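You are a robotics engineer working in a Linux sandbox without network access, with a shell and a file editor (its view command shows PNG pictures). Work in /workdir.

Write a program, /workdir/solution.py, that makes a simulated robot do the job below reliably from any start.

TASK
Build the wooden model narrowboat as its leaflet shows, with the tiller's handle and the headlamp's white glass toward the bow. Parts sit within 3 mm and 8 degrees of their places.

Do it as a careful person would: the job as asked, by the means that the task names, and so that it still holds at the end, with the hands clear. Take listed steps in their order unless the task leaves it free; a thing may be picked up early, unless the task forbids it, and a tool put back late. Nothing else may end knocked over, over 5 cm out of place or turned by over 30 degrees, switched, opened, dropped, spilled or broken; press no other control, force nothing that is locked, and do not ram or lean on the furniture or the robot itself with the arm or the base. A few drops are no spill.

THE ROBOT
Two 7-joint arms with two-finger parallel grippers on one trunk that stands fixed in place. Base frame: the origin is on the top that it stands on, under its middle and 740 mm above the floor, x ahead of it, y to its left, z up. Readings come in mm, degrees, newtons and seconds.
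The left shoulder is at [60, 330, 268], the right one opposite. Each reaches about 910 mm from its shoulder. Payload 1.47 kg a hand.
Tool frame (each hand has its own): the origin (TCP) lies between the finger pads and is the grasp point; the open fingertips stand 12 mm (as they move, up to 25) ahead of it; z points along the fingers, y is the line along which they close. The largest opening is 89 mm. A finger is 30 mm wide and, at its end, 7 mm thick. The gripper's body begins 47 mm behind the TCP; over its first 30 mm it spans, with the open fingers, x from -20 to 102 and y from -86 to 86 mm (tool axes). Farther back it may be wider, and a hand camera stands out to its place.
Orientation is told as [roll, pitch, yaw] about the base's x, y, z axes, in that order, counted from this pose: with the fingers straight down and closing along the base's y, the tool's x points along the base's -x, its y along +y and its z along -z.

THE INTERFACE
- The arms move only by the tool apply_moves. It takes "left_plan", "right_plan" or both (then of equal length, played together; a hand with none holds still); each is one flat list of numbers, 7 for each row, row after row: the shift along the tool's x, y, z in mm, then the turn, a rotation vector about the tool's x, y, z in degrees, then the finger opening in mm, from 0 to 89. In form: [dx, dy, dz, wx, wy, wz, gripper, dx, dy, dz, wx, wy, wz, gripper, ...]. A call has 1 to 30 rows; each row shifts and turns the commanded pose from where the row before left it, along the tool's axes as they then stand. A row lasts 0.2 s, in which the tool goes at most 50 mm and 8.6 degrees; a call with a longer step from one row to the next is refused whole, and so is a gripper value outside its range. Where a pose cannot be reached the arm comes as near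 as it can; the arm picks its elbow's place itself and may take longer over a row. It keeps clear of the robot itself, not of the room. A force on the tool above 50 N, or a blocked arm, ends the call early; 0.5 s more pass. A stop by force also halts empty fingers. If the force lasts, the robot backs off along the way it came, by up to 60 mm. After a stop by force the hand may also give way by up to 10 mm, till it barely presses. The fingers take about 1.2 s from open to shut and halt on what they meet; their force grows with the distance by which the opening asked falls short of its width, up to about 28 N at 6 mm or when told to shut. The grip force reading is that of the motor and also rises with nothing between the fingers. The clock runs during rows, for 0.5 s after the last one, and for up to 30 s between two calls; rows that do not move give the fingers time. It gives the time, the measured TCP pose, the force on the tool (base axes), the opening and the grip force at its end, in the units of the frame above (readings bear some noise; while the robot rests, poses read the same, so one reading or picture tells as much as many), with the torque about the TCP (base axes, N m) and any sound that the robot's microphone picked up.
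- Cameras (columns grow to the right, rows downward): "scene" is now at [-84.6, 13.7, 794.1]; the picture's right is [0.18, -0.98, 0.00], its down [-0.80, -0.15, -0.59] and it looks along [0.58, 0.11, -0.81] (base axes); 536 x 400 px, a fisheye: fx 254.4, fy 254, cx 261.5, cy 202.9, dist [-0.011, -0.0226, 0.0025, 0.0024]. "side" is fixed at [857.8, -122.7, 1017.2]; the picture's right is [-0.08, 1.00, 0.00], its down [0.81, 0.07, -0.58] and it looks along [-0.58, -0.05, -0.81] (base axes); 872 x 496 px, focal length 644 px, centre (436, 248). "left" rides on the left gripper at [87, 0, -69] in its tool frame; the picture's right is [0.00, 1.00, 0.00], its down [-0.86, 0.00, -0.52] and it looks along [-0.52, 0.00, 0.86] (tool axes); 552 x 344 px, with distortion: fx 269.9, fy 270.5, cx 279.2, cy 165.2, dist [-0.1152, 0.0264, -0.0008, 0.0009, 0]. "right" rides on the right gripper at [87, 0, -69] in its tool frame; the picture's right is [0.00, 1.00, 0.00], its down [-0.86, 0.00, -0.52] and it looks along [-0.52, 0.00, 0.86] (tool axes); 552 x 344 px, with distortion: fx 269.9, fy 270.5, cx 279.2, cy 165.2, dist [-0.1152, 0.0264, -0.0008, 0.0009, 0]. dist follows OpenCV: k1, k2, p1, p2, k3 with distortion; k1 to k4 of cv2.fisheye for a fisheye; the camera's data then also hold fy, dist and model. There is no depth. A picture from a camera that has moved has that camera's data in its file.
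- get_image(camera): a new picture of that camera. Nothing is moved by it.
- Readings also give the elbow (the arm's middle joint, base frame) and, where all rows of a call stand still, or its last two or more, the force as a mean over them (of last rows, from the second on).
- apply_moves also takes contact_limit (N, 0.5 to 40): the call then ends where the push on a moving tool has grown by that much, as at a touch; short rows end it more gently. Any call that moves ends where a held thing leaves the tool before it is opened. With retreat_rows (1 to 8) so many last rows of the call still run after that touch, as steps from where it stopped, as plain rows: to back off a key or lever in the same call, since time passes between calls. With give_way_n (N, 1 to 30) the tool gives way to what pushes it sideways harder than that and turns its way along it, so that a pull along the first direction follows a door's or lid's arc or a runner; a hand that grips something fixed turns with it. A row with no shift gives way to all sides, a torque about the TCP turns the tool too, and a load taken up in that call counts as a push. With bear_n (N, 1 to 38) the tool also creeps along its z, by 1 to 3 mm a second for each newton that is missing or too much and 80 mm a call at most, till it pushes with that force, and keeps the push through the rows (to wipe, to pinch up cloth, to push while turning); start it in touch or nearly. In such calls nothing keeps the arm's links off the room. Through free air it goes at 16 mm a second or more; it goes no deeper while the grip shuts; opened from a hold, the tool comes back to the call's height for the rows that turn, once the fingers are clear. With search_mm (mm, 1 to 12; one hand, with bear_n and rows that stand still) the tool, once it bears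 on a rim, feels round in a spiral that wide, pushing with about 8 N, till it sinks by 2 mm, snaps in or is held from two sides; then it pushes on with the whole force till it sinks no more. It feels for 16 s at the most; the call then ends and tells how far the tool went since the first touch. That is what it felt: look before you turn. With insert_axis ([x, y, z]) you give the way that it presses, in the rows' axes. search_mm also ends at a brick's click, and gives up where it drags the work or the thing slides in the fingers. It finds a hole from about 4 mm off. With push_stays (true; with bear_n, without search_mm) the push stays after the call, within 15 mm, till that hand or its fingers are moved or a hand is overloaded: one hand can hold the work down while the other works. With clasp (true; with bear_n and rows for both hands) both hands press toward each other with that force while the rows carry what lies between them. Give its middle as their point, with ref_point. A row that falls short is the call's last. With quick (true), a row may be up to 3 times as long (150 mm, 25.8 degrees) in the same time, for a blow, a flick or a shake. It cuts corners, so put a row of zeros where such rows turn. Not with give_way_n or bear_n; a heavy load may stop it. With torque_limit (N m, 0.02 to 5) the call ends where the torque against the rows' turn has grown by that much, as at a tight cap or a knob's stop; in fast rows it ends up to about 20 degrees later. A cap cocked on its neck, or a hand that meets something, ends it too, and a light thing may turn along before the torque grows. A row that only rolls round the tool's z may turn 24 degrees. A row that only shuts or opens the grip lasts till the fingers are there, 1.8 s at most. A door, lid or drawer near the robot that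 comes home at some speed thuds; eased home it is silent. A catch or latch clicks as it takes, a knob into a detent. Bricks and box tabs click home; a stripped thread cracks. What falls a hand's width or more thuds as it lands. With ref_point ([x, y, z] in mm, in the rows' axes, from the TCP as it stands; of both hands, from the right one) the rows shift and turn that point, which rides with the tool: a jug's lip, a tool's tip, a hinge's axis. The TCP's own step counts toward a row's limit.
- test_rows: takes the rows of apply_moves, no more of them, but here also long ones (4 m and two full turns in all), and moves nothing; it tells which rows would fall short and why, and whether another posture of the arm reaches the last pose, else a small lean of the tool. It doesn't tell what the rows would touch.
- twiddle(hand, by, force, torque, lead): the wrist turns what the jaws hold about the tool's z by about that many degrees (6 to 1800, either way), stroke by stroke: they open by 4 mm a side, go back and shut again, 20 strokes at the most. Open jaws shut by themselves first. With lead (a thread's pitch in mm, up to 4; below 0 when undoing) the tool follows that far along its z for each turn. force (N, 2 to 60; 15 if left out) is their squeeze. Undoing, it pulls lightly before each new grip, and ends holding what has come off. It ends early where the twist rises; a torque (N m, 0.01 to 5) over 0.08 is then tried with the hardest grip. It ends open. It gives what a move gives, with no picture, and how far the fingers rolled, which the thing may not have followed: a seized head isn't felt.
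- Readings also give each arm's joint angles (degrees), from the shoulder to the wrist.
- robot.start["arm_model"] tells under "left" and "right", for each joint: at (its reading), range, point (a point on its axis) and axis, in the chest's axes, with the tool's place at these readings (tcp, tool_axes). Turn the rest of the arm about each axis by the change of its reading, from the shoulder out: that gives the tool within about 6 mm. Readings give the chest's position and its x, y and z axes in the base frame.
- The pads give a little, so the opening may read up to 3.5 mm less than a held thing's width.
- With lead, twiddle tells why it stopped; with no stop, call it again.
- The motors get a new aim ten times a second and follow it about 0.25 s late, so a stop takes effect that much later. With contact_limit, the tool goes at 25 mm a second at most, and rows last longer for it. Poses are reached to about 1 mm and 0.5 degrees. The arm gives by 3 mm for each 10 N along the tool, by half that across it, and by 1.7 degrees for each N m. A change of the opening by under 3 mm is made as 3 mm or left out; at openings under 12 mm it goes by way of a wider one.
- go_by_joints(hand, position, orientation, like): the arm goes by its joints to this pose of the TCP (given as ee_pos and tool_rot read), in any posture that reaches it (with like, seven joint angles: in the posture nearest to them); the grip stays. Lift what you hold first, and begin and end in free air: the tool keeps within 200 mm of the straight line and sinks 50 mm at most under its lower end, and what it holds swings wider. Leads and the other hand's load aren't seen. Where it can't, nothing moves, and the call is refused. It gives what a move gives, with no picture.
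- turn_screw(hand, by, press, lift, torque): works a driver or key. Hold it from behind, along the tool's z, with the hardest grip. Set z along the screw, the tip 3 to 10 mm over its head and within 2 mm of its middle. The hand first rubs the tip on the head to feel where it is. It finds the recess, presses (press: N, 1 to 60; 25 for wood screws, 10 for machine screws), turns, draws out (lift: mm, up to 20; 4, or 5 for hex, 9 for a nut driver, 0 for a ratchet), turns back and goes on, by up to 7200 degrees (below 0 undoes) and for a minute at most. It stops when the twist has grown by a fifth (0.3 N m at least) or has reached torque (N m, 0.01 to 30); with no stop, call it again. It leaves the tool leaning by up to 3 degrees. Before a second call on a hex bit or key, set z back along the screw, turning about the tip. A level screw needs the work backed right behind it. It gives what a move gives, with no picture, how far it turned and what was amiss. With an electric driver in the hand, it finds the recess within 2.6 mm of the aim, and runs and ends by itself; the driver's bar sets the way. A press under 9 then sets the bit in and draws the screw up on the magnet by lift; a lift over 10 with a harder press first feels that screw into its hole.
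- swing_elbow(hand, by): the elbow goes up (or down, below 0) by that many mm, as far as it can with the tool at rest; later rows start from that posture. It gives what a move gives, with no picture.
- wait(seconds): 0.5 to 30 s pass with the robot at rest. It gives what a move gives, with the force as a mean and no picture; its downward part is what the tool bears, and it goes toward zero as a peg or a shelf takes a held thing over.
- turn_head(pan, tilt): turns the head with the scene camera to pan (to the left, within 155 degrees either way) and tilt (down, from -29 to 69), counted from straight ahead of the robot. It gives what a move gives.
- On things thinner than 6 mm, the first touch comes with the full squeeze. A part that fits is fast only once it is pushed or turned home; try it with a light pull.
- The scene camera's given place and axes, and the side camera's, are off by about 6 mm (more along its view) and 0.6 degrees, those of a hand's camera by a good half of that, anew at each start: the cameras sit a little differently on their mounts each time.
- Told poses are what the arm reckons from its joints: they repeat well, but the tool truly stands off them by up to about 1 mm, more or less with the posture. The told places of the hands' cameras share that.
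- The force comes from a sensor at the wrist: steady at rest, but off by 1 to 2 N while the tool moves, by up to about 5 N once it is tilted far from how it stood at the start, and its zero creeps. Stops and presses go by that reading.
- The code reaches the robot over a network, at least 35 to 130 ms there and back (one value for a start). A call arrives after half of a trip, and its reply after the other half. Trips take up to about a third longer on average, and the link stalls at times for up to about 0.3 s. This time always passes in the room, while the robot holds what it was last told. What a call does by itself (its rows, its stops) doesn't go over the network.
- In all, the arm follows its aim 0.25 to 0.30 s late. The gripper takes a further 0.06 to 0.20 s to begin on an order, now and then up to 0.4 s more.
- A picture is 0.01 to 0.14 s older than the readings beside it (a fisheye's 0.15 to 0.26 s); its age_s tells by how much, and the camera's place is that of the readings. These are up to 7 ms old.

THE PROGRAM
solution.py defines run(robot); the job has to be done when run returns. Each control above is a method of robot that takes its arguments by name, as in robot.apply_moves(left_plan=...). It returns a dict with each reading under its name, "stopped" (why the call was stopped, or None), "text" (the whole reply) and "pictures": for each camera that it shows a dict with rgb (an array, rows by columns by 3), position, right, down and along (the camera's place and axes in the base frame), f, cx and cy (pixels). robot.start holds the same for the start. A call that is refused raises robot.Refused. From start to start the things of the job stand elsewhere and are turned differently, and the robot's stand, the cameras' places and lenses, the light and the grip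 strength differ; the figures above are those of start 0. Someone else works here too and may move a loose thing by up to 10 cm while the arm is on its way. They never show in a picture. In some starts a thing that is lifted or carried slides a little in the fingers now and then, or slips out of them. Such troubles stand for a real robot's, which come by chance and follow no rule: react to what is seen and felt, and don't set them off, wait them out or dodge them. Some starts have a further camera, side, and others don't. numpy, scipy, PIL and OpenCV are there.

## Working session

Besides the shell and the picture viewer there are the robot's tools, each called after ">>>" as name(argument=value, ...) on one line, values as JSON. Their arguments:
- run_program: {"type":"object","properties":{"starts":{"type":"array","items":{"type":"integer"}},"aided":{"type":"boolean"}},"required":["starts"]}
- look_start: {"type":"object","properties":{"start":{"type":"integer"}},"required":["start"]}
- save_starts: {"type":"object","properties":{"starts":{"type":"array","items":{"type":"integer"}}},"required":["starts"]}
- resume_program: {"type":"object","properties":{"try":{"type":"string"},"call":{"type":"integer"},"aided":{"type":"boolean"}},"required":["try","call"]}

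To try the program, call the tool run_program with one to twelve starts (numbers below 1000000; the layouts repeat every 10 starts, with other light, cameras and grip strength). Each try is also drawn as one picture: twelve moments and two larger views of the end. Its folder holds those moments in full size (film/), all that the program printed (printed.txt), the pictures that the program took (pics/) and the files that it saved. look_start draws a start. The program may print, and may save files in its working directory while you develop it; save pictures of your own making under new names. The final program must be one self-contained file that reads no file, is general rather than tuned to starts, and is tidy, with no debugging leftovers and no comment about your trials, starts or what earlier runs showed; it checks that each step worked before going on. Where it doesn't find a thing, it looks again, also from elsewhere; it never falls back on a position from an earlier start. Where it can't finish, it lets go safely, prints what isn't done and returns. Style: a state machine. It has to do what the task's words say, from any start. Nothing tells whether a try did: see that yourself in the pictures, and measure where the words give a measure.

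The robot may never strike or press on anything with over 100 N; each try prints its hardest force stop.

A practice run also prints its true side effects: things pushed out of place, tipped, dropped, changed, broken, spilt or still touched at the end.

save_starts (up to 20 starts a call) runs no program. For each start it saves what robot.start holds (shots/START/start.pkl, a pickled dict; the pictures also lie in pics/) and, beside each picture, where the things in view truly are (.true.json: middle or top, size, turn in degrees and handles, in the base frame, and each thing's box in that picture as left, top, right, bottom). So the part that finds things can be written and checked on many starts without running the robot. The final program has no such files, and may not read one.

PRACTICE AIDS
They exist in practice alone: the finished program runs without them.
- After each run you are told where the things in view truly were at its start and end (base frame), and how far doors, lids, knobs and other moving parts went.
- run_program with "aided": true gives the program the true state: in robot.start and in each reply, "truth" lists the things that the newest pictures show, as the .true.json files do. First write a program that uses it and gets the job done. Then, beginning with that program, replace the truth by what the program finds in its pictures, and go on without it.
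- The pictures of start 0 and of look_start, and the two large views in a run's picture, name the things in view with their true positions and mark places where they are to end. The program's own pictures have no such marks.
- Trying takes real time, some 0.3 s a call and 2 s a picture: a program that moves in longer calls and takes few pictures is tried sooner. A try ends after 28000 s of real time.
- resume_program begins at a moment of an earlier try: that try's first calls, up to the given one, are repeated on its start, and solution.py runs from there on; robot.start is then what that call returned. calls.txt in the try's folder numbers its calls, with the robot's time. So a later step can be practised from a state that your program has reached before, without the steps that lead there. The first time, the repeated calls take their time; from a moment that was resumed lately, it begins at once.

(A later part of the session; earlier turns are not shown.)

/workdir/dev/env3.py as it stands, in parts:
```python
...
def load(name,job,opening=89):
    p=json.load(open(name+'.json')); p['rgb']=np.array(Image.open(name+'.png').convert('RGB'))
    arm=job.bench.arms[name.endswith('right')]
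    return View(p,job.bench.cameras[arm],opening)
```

```bash
cd /workdir && cat > dev/lg.sh <<'EOF'
#!/bin/bash
# lg.sh RUN [pattern to drop]
cut -c1-${W:-200} /workdir/runs/$1*/log.txt | grep -v -E "shown|== (CHOOSE|APPROACH|GRASP|CARRY|ALIGN|INSERT|RELEASE|CHECK)|stopped apply_moves stopped in row .*(changed by as much|it sank)${2:+|$2}" | sed 's/right joints allow[^/]*\///;s/left joints allow[^/]*\///;s/^ *//'
EOF
chmod +x dev/lg.sh; dev/lg.sh 015
```

```text
161 c246 == PLAN blue cabin t=428
161 c246 plan left 21.30 seated 56 <364.76 374.16 26.14 | -179.51 13.21 -0.00> <201.31 -27.92 68.14 | 140.68 -112.28 -0.25>
173 c260 sight 0.98 1.00 134 <364.45 374.90 -1.21 | -0.08 0.16 -8.60> (1.48 0.25)
176 c264 sight 0.90 0.89 268 <364.57 375.17 -0.66 | 0.30 0.19 -8.76> (0.58 0.41)
177 c265 shut 55.90 56 [0.00 -0.10 0.00]
185 c272 held 0.93 0.95 134 <0.06 0.20 -0.17 | 0.26 0.58 0.16> [0.32 0.08 -0.18] 55.90
185 c272 boat 0.96 138 <209.40 -70.21 0.01 | -0.03 0.12 -77.22> [199.86 -27.82 42.07] [0.05 0.14 0.13 0.17 0.09 0.07]
189 c276 held 0.91 0.93 134 <0.08 -0.02 -0.09 | -0.06 0.05 -0.00> [0.10 0.00 -0.09] 55.90
189 c276 boat 0.94 250 <209.51 -70.26 0.19 | 0.01 0.17 -77.23> [199.98 -27.91 42.29] [0.03 0.10 0.08 0.13 0.07 0.05]
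190 c277 before settle [-0.19 -0.00 11.10]
190 c277 after settle [-0.19 -0.00 11.10] 0.25
192 c278 descended [-0.03 0.04 0.00] [0.10 0.60 0.50]
195 c282 check 0.91 0.91 [-0.39 -0.55 -0.32] (0.74 0.72)
195 c282 == PLAN green cabin t=481
196 c282 plan right 26.12 seated 56 <192.63 227.56 26.14 | -119.21 -134.86 0.00> <218.93 -111.34 68.21 | -112.24 -140.52 -0.01>
212 c301 sight 0.93 0.92 214 <193.27 227.74 -0.56 | 0.20 -0.17 97.02> (0.89 0.24)
214 c305 sight 0.60 0.91 400 <193.24 227.80 -0.49 | 0.28 -0.14 96.91> (0.09 0.13)
216 c306 shut 55.90 56 [0.30 0.40 1.80]
221 c313 held 0.50 0.94 186 <0.14 0.04 0.02 | 0.20 -0.14 -0.03> [0.08 -0.06 0.01] 55.90
222 c313 boat 0.83 30 <210.75 -69.97 0.27 | -0.06 0.06 -77.25> [220.07 -110.93 42.27] [0.56 2.44 0.19 0.23 0.19 0.19]
225 c317 held 0.35 0.76 186 <-0.01 0.02 -0.06 | 0.02 -0.10 -0.02> [-0.06 0.01 -0.06] 55.90
225 c317 boat 0.83 30 <210.75 -69.97 0.27 | -0.06 0.06 -77.25> [220.08 -110.93 42.26] [0.56 2.44 0.19 0.23 0.19 0.19]
226 c318 before settle [0.22 -0.12 11.65]
226 c319 after settle [0.10 0.00 11.25] 0.41
228 c320 descended [-0.14 -0.14 6.45] [-0.30 -0.20 0.40]
230 c321   text  the right tool went since the first touch: [-0.5, -1.1, -7.1] / stopped in row 3 (right hand): it sank and bears ag
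230 c321 searched [0.82 -0.64 -0.95] [0.20 0.00 0.00]
232 c325 check 0.86 0.93 [0.57 -0.02 -0.99] (1.11 0.39)
233 c325 == PLAN roof t=545
233 c325 plan right 19.82 seated 58 <368.78 -77.60 35.93 | 118.08 135.85 0.00> <206.70 -51.42 100.51 | -112.32 -140.58 0.09>
236 c331 sight 0.88 0.87 487 <368.93 -77.57 11.33 | 0.01 0.16 -82.07> (0.39 0.17)
239 c335 sight 0.76 0.83 952 <368.84 -77.46 11.52 | -0.15 0.42 -82.09> (0.22 0.28)
240 c336 shut 58.10 58 [0.10 0.50 0.70]
246 c343 held 0.68 0.75 468 <0.17 -0.01 -0.11 | 0.02 -0.06 0.05> [0.14 -0.02 -0.11] 58.10
249 c346 held 0.62 0.76 468 <-0.01 0.03 0.02 | 0.13 0.04 0.02> [0.01 -0.03 0.02] 58.10
249 c346 boat 0.90 355 <210.53 -70.11 -0.39 | -0.13 -0.03 -77.36> [206.44 -51.43 75.58] [0.04 0.04 0.05 0.07 0.19 0.04]
253 c350 held 0.71 0.75 467 <0.12 -0.01 -0.03 | -0.06 -0.08 -0.03> [0.09 0.02 -0.03] 58.10
254 c351 before settle [0.40 -0.31 11.65]
255 c352 after settle [0.32 -0.19 11.75] 0.20
257 c353 descended [-0.63 0.32 0.15] [0.00 0.20 1.60]
260 c357 check 0.89 0.90 [-0.34 0.70 -0.93] (1.21 0.11)
260 c357 == PLAN chimney t=582
261 c357 plan right 69.70 seated 13.60 <418.12 -527.07 29.16 | 84.17 143.88 -11.08> <204.78 58.43 111.47 | 11.50 -104.46 8.97>
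264 c362 sight 0.57 0.89 136 <431.53 -550.89 7.15 | -46.86 -79.53 -47.89> (0.72 1.29)
267 c366 sight 0.32 0.85 265 <431.66 -550.89 7.22 | -46.92 -79.84 -47.68> (0.10 0.34)
267 c367 shut 14.00 13.60 [0.20 0.30 0.50]
277 c376 held 0.31 0.66 129 <-0.08 0.00 -0.28 | 0.03 0.14 0.11> [-0.01 -0.05 -0.23] 14.00
277 c376 boat 0.74 596 <210.40 -68.69 0.05 | -0.04 0.12 -77.30> [182.76 54.65 85.18] [0.08 0.27 0.30 0.19 0.21 0.09]
280 c380 held 0.40 0.73 129 <0.69 -0.04 -0.64 | 0.04 -0.09 0.14> [0.65 -0.11 -0.67] 14.00
280 c380 boat 0.77 1202 <210.21 -68.88 -0.23 | -0.14 0.25 -77.31> [182.82 54.47 84.99] [0.06 0.19 0.21 0.15 0.18 0.07]
281 c381 before settle [-0.09 -0.19 12.03]
282 c382 after settle [-0.09 0.23 10.44] 0.15
285 c383 descended [0.26 0.59 -1.35] [4.50 1.30 1.20]
288 c387 check 0.69 0.93 [0.07 1.09 0.48] (1.27 0.50)
288 c387 == PLAN water can t=621
295 c387 plan right 41.35 detour 20.60 <138.33 -500.05 30.85 | -53.51 -156.78 -7.04> <315.55 195.23 30.85 | 31.97 -162.11 4.21>
304 c397 sight 0.77 0.95 207 <145.39 -505.53 9.08 | -28.67 -84.94 -29.38> (0.94 3.28)
306 c401 sight 0.63 0.89 448 <145.27 -504.96 10.43 | -28.03 -84.66 -29.49> (1.52 0.56)
307 c402 shut 20.50 20.60 [0.60 0.40 1.00]
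318 c412 == SET_DOWN water can t=666
319 c414 held 0.25 0.90 190 <-0.48 -0.02 0.58 | -0.02 -0.64 0.08> [-0.68 -0.03 0.44] 20.50
323 c420 check 0.84 0.94 [-161.13 170.37 -76.53] (242.50 88.94)
323 c420 == PLAN water can t=675
324 c420 plan right 67.33 seated 20.60 <303.07 189.58 29.15 | -31.78 162.14 4.18> <213.17 7.96 107.66 | 11.48 -102.67 8.96>
327 c424 sight 0.78 0.89 218 <324.27 198.14 10.20 | 17.03 -87.89 17.18> (0.53 2.54)
329 c428 sight 0.43 0.81 435 <324.15 198.15 10.39 | 17.41 -88.37 17.28> (0.15 0.60)
330 c429 shut 20.50 20.60 [-0.20 0.10 1.00]
337 c438 held 0.21 0.55 182 <2.08 0.11 -0.63 | 0.06 -3.98 0.23> [0.38 0.02 -1.83] 20.50
337 c438 boat 0.71 561 <210.46 -68.93 -0.39 | -0.12 0.19 -77.30> [194.40 3.72 84.70] [0.10 0.19 0.27 0.13 0.19 0.06]
339 c442 held 0.21 0.69 188 <-0.45 0.10 -0.33 | 0.05 2.88 0.29> [0.74 0.01 0.45] 20.50
340 c442 boat 0.71 1163 <209.94 -69.12 -0.34 | -0.47 0.28 -77.20> [194.13 3.80 84.57] [0.07 0.12 0.15 0.09 0.15 0.05]
341 c443 before settle [0.31 0.31 11.04]
342 c444 after settle [0.16 -0.82 11.27] 0.13
344 c445 descended [0.11 0.12 -0.32] [4.90 1.50 0.70]
346 c449 check 0.71 0.83 [-0.00 -0.42 0.64] (0.69 1.15)
346 c449 == PLAN life ring t=708
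352 c449 plan right 79.52 seated 33 <177.23 -457.24 30.04 | 20.79 -148.75 5.57> <212.51 -77.11 114.71 | 16.66 -148.70 4.64>
358 c456 sight 0.96 0.83 143 <177.40 -457.30 0.45 | 0.23 -0.02 15.88> (0.48 0.23)
360 c460 sight 0.85 0.75 310 <177.44 -457.17 0.27 | 0.33 -1.27 15.61> (0.22 1.25)
361 c461 shut 32.70 33 [1.50 1.00 1.10]
369 c468 held 0.93 0.85 156 <0.31 -0.06 0.25 | -0.01 -0.78 -0.01> [-0.05 -0.05 0.03] 32.70
369 c468 boat 0.80 637 <211.07 -69.11 -1.05 | -0.03 -0.14 -76.93> [212.87 -77.25 83.97] [0.07 0.20 0.16 0.15 0.20 0.04]
372 c472 held 0.83 0.84 152 <0.03 0.13 -0.04 | 0.21 -0.02 0.13> [0.02 -0.00 -0.05] 32.70
372 c472 boat 0.81 1301 <211.10 -69.14 -0.96 | 0.08 -0.10 -76.91> [212.84 -77.42 84.05] [0.04 0.13 0.10 0.09 0.16 0.03]
373 c473 before settle [-0.05 0.11 10.95]
373 c473 after settle [-0.05 0.11 10.95] 0.15
374 c474 descended [-0.00 -0.14 -0.05] [1.90 0.90 1.20]
377 c478 check 0.89 0.75 [0.05 0.06 0.66] (0.66 1.66)
377 c478 == PLAN vent t=757
378 c478 plan right 38.76 seated 20 <375.55 -241.15 33.99 | 172.98 49.79 0.00> <203.05 -35.54 110.52 | 111.88 140.88 0.12>
381 c484 sight 0.95 0.97 67 <375.15 -241.22 7.20 | 0.11 -0.14 -147.36> (0.51 0.13)
383 c488 sight 0.88 0.96 134 <374.93 -241.19 7.16 | -1.48 -0.38 -150.66> (0.17 1.19)
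384 c489 shut 19.70 20 [0.00 0.10 0.60]
388 c495 held 0.51 0.86 50 <0.65 0.02 0.05 | -0.05 -1.65 -0.00> [-0.12 0.05 -0.00] 19.70
388 c495 boat 0.90 379 <210.93 -69.54 -0.86 | -0.06 -0.05 -76.94> [203.13 -35.83 84.09] [0.08 0.20 0.17 0.10 0.24 0.06]
390 c499 held 0.60 0.92 50 <-0.50 -0.01 0.21 | 0.23 0.83 0.01> [-0.12 -0.12 0.23] 19.70
390 c499 boat 0.76 761 <210.63 -68.85 -0.27 | 0.05 0.13 -76.93> [202.92 -35.41 84.80] [0.05 0.12 0.09 0.08 0.23 0.04]
391 c500 before settle [-0.14 0.23 11.23]
392 c501 after settle [0.03 0.37 10.93] 0.36
394 c502 descended [0.61 -0.10 4.03] [-0.20 -0.10 1.20]
397 c503   text  the right tool went since the first touch: [-1.0, -0.8, -5.3] / stopped in row 3 (right hand): it sank and bears ag
397 c503 searched [1.19 -1.01 -1.37] [-0.10 0.00 1.60]
399 c507 check 0.82 0.86 [0.65 -1.03 -1.46] (1.82 3.02)
400 c507 == PLAN vent t=793
400 c507 plan right 40.44 seated 20 <515.49 -353.07 33.99 | 179.24 -16.54 0.00> <229.42 -149.42 111.04 | -174.51 -43.63 0.05>
405 c516 sight 0.98 1.00 66 <515.32 -353.02 7.52 | -0.17 -0.06 168.43> (0.19 0.12)
407 c520 sight 0.94 0.98 134 <515.44 -353.02 7.87 | 0.13 0.24 168.73> (0.38 0.29)
408 c521 shut 20.00 20 [-0.10 0.20 0.70]
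413 c526 held 0.65 0.98 50 <-0.56 -0.08 0.30 | -0.21 0.46 -0.00> [-0.35 0.02 0.31] 20.00
413 c526 boat 0.68 797 <209.64 -69.53 -0.36 | -0.01 0.03 -77.07> [228.14 -149.96 84.61] [0.14 0.15 0.28 0.18 0.19 0.09]
416 c530 held 0.67 0.96 50 <-0.05 0.04 0.17 | 0.13 -0.42 0.00> [-0.25 -0.02 0.16] 20.00
416 c530 boat 0.67 1425 <209.46 -69.53 -0.34 | -0.05 0.14 -77.10> [228.09 -150.02 84.55] [0.11 0.10 0.20 0.15 0.15 0.08]
417 c531 before settle [0.07 -0.48 10.88]
417 c532 after settle [0.01 0.15 11.69] 0.18
420 c533 descended [-0.31 0.97 -0.71] [-0.30 0.00 1.40]
422 c537 check 0.96 0.95 [-0.21 1.45 -1.13] (1.87 0.43)
423 c537 == PLAN tiller t=833
424 c537 plan right 118.75 seated 12 <394.80 -344.22 30.54 | 79.04 -130.93 21.18> <195.14 103.55 69.66 | 149.53 16.97 -86.56>
428 c543 sight 0.90 0.90 179 <382.03 -369.26 6.38 | 28.34 111.68 111.71> (0.68 0.51)
430 c547 sight 0.72 0.80 382 <381.85 -369.24 7.41 | 26.98 112.95 110.25> (0.54 1.68)
431 c548 shut 12.70 12 [1.20 0.70 0.00]
438 c556 held 0.25 0.71 134 <-0.77 -0.03 -0.05 | -0.02 1.47 0.02> [0.11 -0.01 -0.37] 12.70
438 c556 boat 0.62 153 <214.29 -69.25 1.00 | -0.17 0.25 -77.54> [177.40 98.68 43.26] [0.71 0.14 0.31 0.07 0.16 0.15]
441 c560 held 0.21 0.76 137 <-0.52 -0.18 0.13 | -0.56 0.80 -0.10> [-0.04 0.13 -0.04] 12.70
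442 c560 boat 0.54 370 <213.77 -69.27 0.87 | -0.27 0.32 -77.54> [176.96 98.69 43.09] [0.28 0.10 0.13 0.05 0.08 0.12]
442 c561 before settle [-0.09 -0.00 11.34]
443 c562 after settle [-0.02 0.07 10.57] 0.55
444 c563 descended [-0.14 0.09 8.40] [4.10 1.30 1.30]
453 c564   text  the right tool went since the first touch: [-4.3, -1.9, -9.0] / stopped in row 3 (right hand): it sank and bears ag
453 c564 searched [0.51 -4.34 -0.39] [4.30 1.90 1.60]
456 c568 check 0.54 0.82 [0.88 -5.81 -0.21] (5.02 2.52)
456 c568 == PLAN tiller t=877
456 c568 plan right 12.12 seated 12 <172.29 97.15 83.52 | 112.54 140.48 0.00> <177.23 98.69 83.51 | -112.53 -140.11 0.40>
461 c576 sight 0.63 0.82 198 <172.74 97.96 42.89 | -0.11 -0.21 -78.56> (0.88 1.18)
464 c580 sight 0.43 0.82 398 <172.68 97.80 42.55 | -0.14 -0.13 -78.34> (0.38 0.23)
465 c581 shut 11.90 12 [-1.50 0.30 0.60]
468 c585 held 0.26 0.81 114 <0.52 0.05 -0.45 | 0.21 0.07 -0.26> [0.57 -0.10 -0.45] 11.90
469 c585 boat 0.65 225 <211.09 -71.23 0.98 | -0.37 -0.27 -77.12> [172.77 96.75 41.75] [0.31 0.16 0.47 0.16 0.14 0.11]
471 c589 held 0.23 0.82 115 <0.65 -0.18 -0.56 | -0.21 -0.59 0.15> [0.24 -0.03 -0.56] 11.90
471 c589 boat 0.67 442 <211.14 -71.85 1.61 | -0.41 -0.50 -77.13> [172.75 96.26 41.81] [0.18 0.08 0.35 0.13 0.10 0.07]
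472 c590 before settle [0.21 0.20 10.95]
472 c590 after settle [0.21 0.20 10.95] 0.33
474 c591 descended [-1.24 -0.31 1.97] [-0.80 3.30 1.20]
497 c592   text  the right tool went since the first touch: [0.8, -1.7, -0.1]
497 c592 searched [0.66 1.08 1.65] [12.20 -1.10 10.30]
499 c594 TROUBLE a move with the tiller ended early: fell short
499 c594 == RECOVER tiller t=924
```

View /workdir/runs/015_start20/film.png

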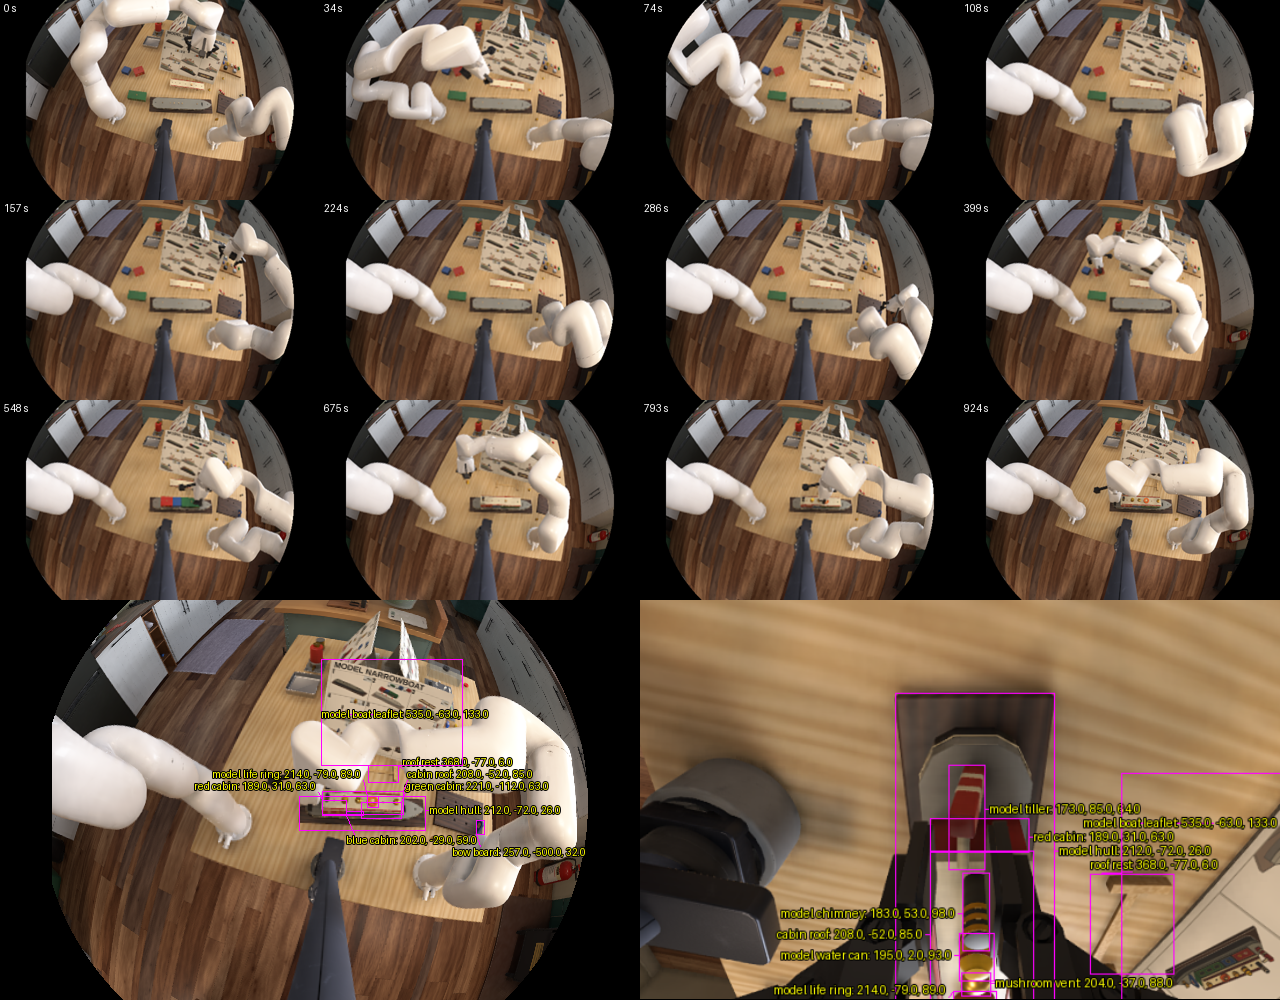

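```bash
cd /workdir && cat > dev/ov.py <<'EOF'
"""ov.py RUN n n n ... -> v/a.png ; CROP=x0,y0,x1,y1 (in 3x px) W=cols"""
import sys,glob,cv2,os,numpy as np
d=glob.glob(f'/workdir/runs/{sys.argv[1]}*')[0]; ims=[]
x0,y0,x1,y1=map(int,os.environ.get('CROP','0,0,1656,1032').split(',')); cols=int(os.environ.get('W',2))
for n in sys.argv[2:]:
    f=glob.glob(f'{d}/o{int(n):03d}_*')[0]; im=cv2.imread(f)[y0:y1,x0:x1]; s=min(1,1500/cols/im.shape[1])
    im=cv2.resize(im,None,fx=s,fy=s,interpolation=cv2.INTER_AREA); cv2.putText(im,os.path.basename(f)[1:-4],(4,16),0,.55,(0,255,255),2); ims.append(im)
ims+=[0*ims[0]]*(-len(ims)%cols)
cv2.imwrite('/workdir/v/a.png',np.vstack([np.hstack(ims[k:k+cols]) for k in range(0,len(ims),cols)]))
EOF
grep -B1 shown runs/015*/log.txt | grep -v '^--' | awk '{printf "%s:%s ", $2, ($3=="shown"?$4:$3)}' | sed 's/c[0-9]*:o/o/g'; ls runs/015*/o* | wc -l
```

```text
c260:sight o001 c264:sight o002 c272:held o003 c272:boat o004 c276:held o005 c276:boat o006 c282:check o007 c301:sight o008 c305:sight o009 c313:held o010 c313:boat o011 c317:held o012 c317:boat o013 c325:check o014 c331:sight o015 c335:sight o016 c343:held o017 c346:held o018 c346:boat o019 c350:held o020 c357:check o021 c362:sight o022 c366:sight o023 c376:held o024 c376:boat o025 c380:held o026 c380:boat o027 c387:check o028 c397:sight o029 c401:sight o030 c414:held o031 c420:check o032 c424:sight o033 c428:sight o034 c438:held o035 c438:boat o036 c442:held o037 c442:boat o038 c449:check o039 c456:sight o040 c460:sight o041 c468:held o042 c468:boat o043 c472:held o044 c472:boat o045 c478:check o046 c484:sight o047 c488:sight o048 c495:held o049 c495:boat o050 c499:held o051 c499:boat o052 c507:check o053 c516:sight o054 c520:sight o055 c526:held o056 c526:boat o057 c530:held o058 c530:boat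 o059 c537:check o060 c543:sight o061 c547:sight o062 c556:held o063 c556:boat o064 c560:held o065 c560:boat o066 c568:check o067 c576:sight o068 c580:sight o069 c585:held o070 c585:boat o071 c589:held o072 c589:boat o073 73
```

```bash
cd /workdir && python dev/ov.py 015 64 66 11 27
```

```text
(no output)
```

View /workdir/v/a.png

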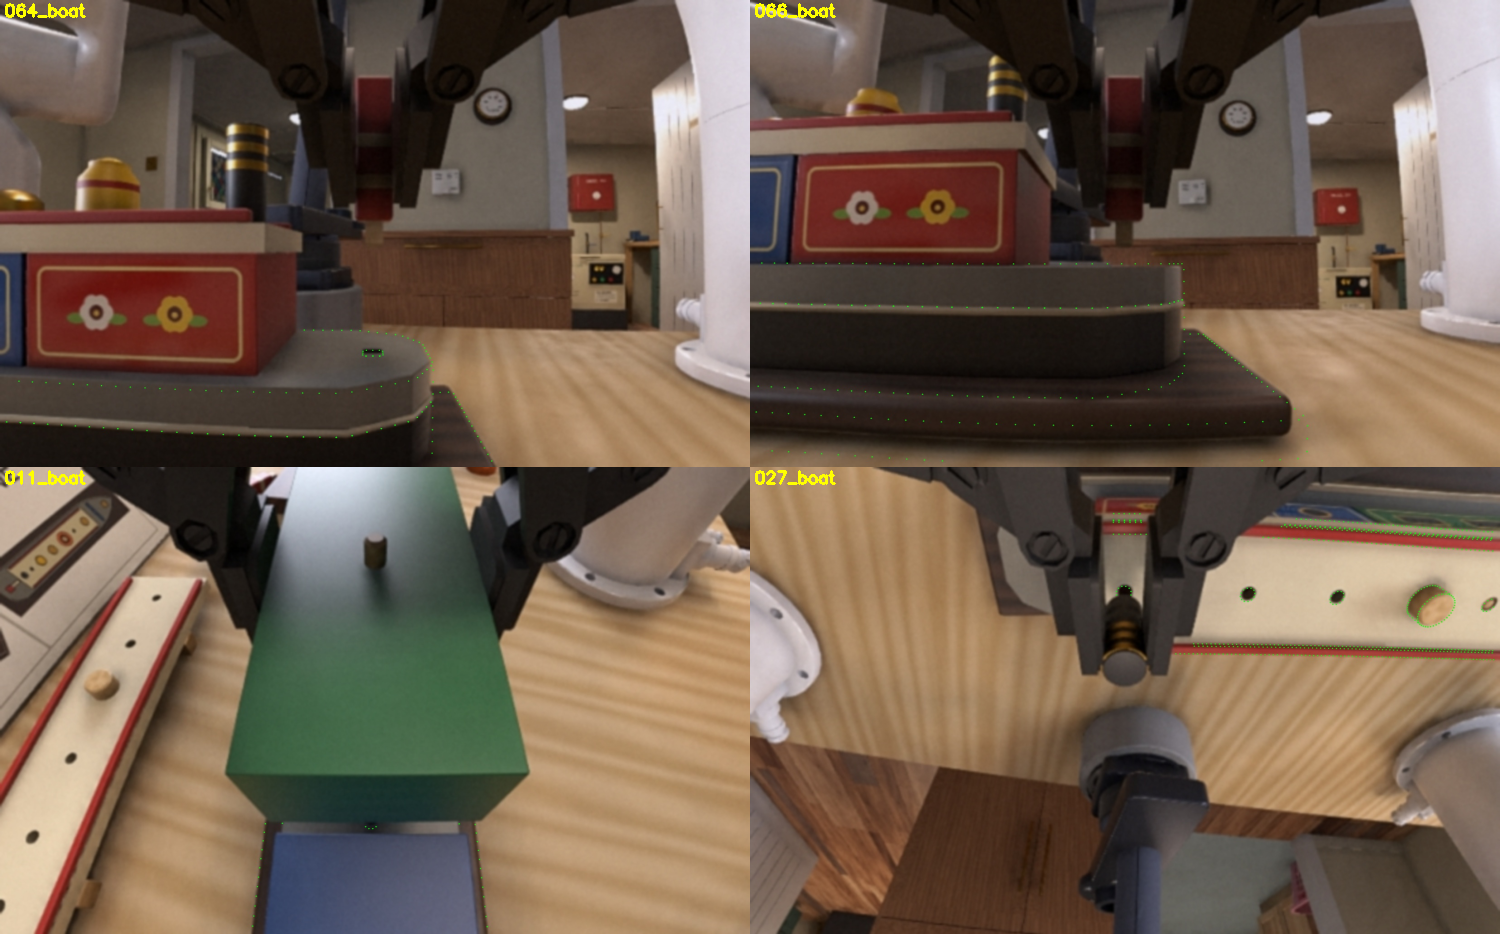

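```bash
cd /workdir && python dev/ov.py 015 67 69 72 73 && python - <<'EOF'
import json,glob
seen=set()
for f in glob.glob('/workdir/shots/0/pics/*.true.json'):
    d=json.load(open(f))
    for t in (d if isinstance(d,list) else d.get('things',d)):
        if t['name'] not in seen: seen.add(t['name']); print(t['name'],t.get('size'),t.get('foot_top_z'))
EOF
```

```text
model hull [420.0, 100.0, 51.0] [0.0, 51.0]
red cabin [70.0, 56.0, 42.0] [0.0, 42.0]
blue cabin [50.0, 56.0, 34.0] [0.0, 34.0]
green cabin [119.0, 56.0, 42.0] [0.0, 42.0]
cabin roof [245.0, 58.0, 17.0] [12.0, 29.0]
model chimney [14.0, 14.0, 44.0] [-1.0, 15.0]
model water can [21.0, 21.0, 34.0] [-2.0, 23.0]
mushroom vent [20.0, 20.0, 23.0] [0.0, 23.0]
model life ring [33.0, 33.0, 9.0] [0.0, 9.0]
model tiller [34.0, 12.0, 59.0] [0.0, 12.0]
bow board [8.0, 52.0, 49.0] [7.0, 56.0]
model headlamp [15.0, 16.0, 36.0] [0.0, 36.0]
model boat leaflet [420.0, 193.0, 265.0] [0.0, 265.0]
roof rest [162.0, 60.0, 12.0] [0.0, 12.0]
black relay [28.0, 28.0, 37.0] [7.0, 44.0]
```

View /workdir/v/a.png

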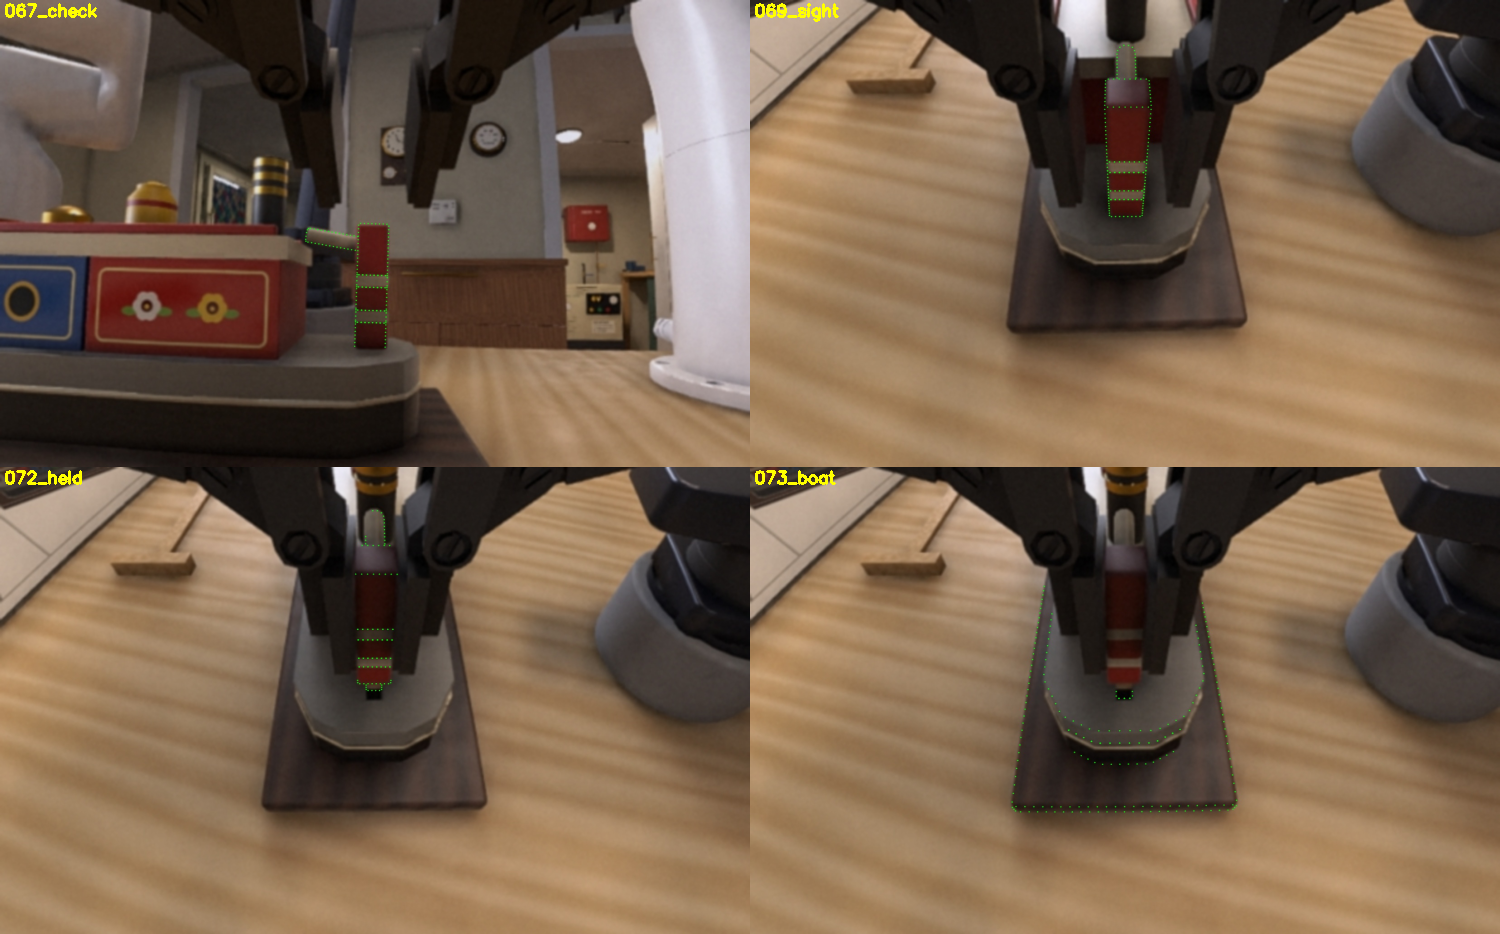

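```bash
cd /workdir && ls runs/015*/pics | grep png | tail -12 | tr '\n' ' '; python - <<'EOF'
import cv2,glob,numpy as np
F=sorted(glob.glob('/workdir/runs/015*/pics/*_right.png'))
a=cv2.imread(F[-6])[::-1,::-1]; b=cv2.imread(F[-2])[::-1,::-1]
A=cv2.resize(a[170:340,200:420],None,fx=3.6,fy=3.6,interpolation=cv2.INTER_CUBIC); B=cv2.resize(b[100:270,170:380],None,fx=3.6,fy=3.6,interpolation=cv2.INTER_CUBIC)
im=np.hstack([A,B]); cv2.imwrite('/workdir/v/a.png',(255*(im/255.)**.6).astype('u1'))
EOF
cat dev/meas1.py | head -60
```

```text
580_right.png 584_right.png 591_right.png 598_right.png 602_right.png 611_right.png 615_right.png 623_right.png 632_right.png 636_right.png 641_right.png 645_right.png import sys; sys.path[:0]=['/workdir','/workdir/dev']
from scipy.optimize import least_squares
for f in('src/a_geometry.py','src/b_kit.py','dev/vis0.py'): exec(open('/workdir/'+f).read())
from cal0 import load,ortho; from sheet import sheet
np.set_printoptions(suppress=True,linewidth=160,precision=2)
def fit(pics,build,P,pose0,off0,reaches=(5,3,2,1.5,1.5),freeoff=True,paints=None,maskfingers=True,six=False):
    names=list(P); x=np.r_[off0,np.zeros(6),[P[k] for k in names]]; V=[View(p) for p in pics]; xs=x.copy()
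    for reach in reaches:
        sh=build(dict(zip(names,x[12:]))); D=[]
        for i in range(len(names)):
            y=x[12:].copy(); y[i]+=1e-3; s2=build(dict(zip(names,y)))
            from scipy.spatial import cKDTree
            if len(s2.edge)==len(sh.edge): D.append((s2.edge-sh.edge)/1e-3)
            else: D.append((s2.edge[cKDTree(s2.edge).query(sh.edge)[1]]-sh.edge)/1e-3); D[-1][abs(D[-1]).max(1)>3]=0
        D=np.array(D).reshape(len(names),len(sh.edge),3); x0=x.copy(); M=[]
        for v in V:
            seen=inverse(v.corrected(x[:6]))@nudge(pose0,x[6:12]); k,uv,n,pa,pb=outline(v,sh,seen)
            if len(k)<5: continue
            ok=np.ones(len(k),bool)
            if maskfingers: ok&=~((uv[:,1]>195)&(abs(uv[:,0]-279)>80))
            if paints: ok&=np.isin(pa,paints)|np.isin(pb,paints)
            if ok.sum()<3: continue
            k,uv,n=k[ok],uv[ok],n[ok]; s,w=find_edges(v,uv,n,reach); M.append((v,k,uv+s[:,None]*n,n,w))
        sig=np.r_[np.array([5,5,5,1,1,1])*(1 if freeoff else 1e-4),([9]*6 if six else[9,9,1e-4,1e-4,1e-4,9]),[3]*len(names)]
        def res(x):
            E=sh.edge+np.tensordot(x[12:]-x0[12:],D,1); T=nudge(pose0,x[6:12])
            return np.concatenate([((v.pixels(carry(inverse(v.corrected(x[:6]))@T,E[k]))-t)*n).sum(1)*w for v,k,t,n,w in M]+[.3*(x-xs)/sig])
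        r=least_squares(res,x,loss='cauchy',f_scale=reach/4,x_scale=sig); x=r.x
    print('off',x[:6],'pose',nudge(pose0,x[6:12])[:3,3],rotvec_of(nudge(pose0,x[6:12])),'med',np.median(abs(r.fun)).round(3),len(r.fun))
    print({k:round(float(a),2) for k,a in zip(names,x[12:])})
    return x[:6],nudge(pose0,x[6:12]),build(dict(zip(names,x[12:])))
def draw(p,sh,T,off,scale=3,crop=True,size=None):
    v=View(p,off); k,uv,n,_,_=outline(v,sh,inverse(v.pose)@T)
    im=cv2.resize(v.rgb[:,:,::-1],None,fx=scale,fy=scale,interpolation=cv2.INTER_CUBIC)
    for u in uv: cv2.circle(im,tuple((((u+.5)*scale-.5)*8).astype(int)),6,(0,255,0),-1,cv2.LINE_AA,3)
    if crop and len(uv):
        a=np.maximum((uv.min(0)-8)*scale,0).astype(int); b=((uv.max(0)+8)*scale).astype(int); im=im[a[1]:b[1],a[0]:b[0]]
    return im[::-1,::-1]
def hull(P):
    h=P['h']; o=mirrored([(P['x0'],P['y0']),(P['x1'],P['y1']),(P['x2'],P['w']),(P['x3'],P['w']),(P['x4'],P['y4']),(P['x5'],P['y5']),(P['x6'],P['y6'])])
    S=[block(P['L'],P['W'],0,P['bh'],WALNUT),prism(o,P['bh'],h-.1,BLACK),prism(o,h-.1,h,GREY),block(P['q'],P['q'],h,h+INK,BLACK,P['t']),block(P['q'],P['q'],h,h+INK,BLACK,P['l']),block(P['sl'],P['sw'],h,h+INK,BLACK,P['s'])]
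    for i in range(6): S+=lathe([(P['r'],h),(P['r'],h+P['ph']-1),(P['r']-.7,h+P['ph'])],PINE,P[f'p{i}'],12)
    return Shape(S,4)
def roof(P):
    t=P['t']; S=[block(P['L'],P['W'],0,t,CREAM)]+[box((-P['rl'],P['rl']),(s*P['ra'],s*P['rb']),(t,t+P['rh']),RED) for s in(1,-1)]+rod(P['br'],t,t+P['bh'],PINE,P['b'])
    for i in range(6): S+=rod(P['r'],t,t+INK,BLACK,P[f'p{i}'],12)
    return Shape(moved(S,frame((0,0,12))),4)
HP=dict(h=43,x0=-190,y0=12,x1=-183,y1=25,x2=-165.5,w=34,x3=110,x4=140,y4=28.5,x5=169,y5=17,x6=191,y6=2,L=420,W=100,bh=12,q=6.6,t=-172,l=162,s=124.5,sl=6.6,sw=24.6,r=3,ph=8,p0=-130.5,p1=-81,p2=-58,p3=-28.5,p4=-5,p5=88.5)
RP=dict(t=8,L=245,W=58,rl=118,ra=24,rb=28,rh=3,br=8,bh=9,b=22,r=3.3,p0=-105,p1=-85,p2=-55,p3=-15,p4=60,p5=100)
if __name__=='__main__':
    A=[load(f'runs/004_start0/L{k}.pkl') for k in range(19)]
    off,T,sh=fit(A[:13]+A[17:],hull,HP,flat(210.4,-71.5,-77),np.load('dev/offL0.npy'),(6,4,3,2,1.5,1.5)); np.save('dev/offL0b.npy',off)
    ims=[draw(A[1],sh,T,off,2),ortho(A[13],(368,-77),-82,20,270,80,4,off)[:,:,::-1]]
    B=[load(f'runs/006_start4/R{k}.pkl') for k in range(11,20)]
    off,T,sh=fit(B[:8],hull,HP,flat(256,29,-90),np.zeros(6),(8,6,4,3,2,1.5,1.5)); np.save('dev/offR4.npy',off)
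    ims.append(draw(B[3],sh,T,off,2))
    sheet(ims,'v/a.png',1)
```

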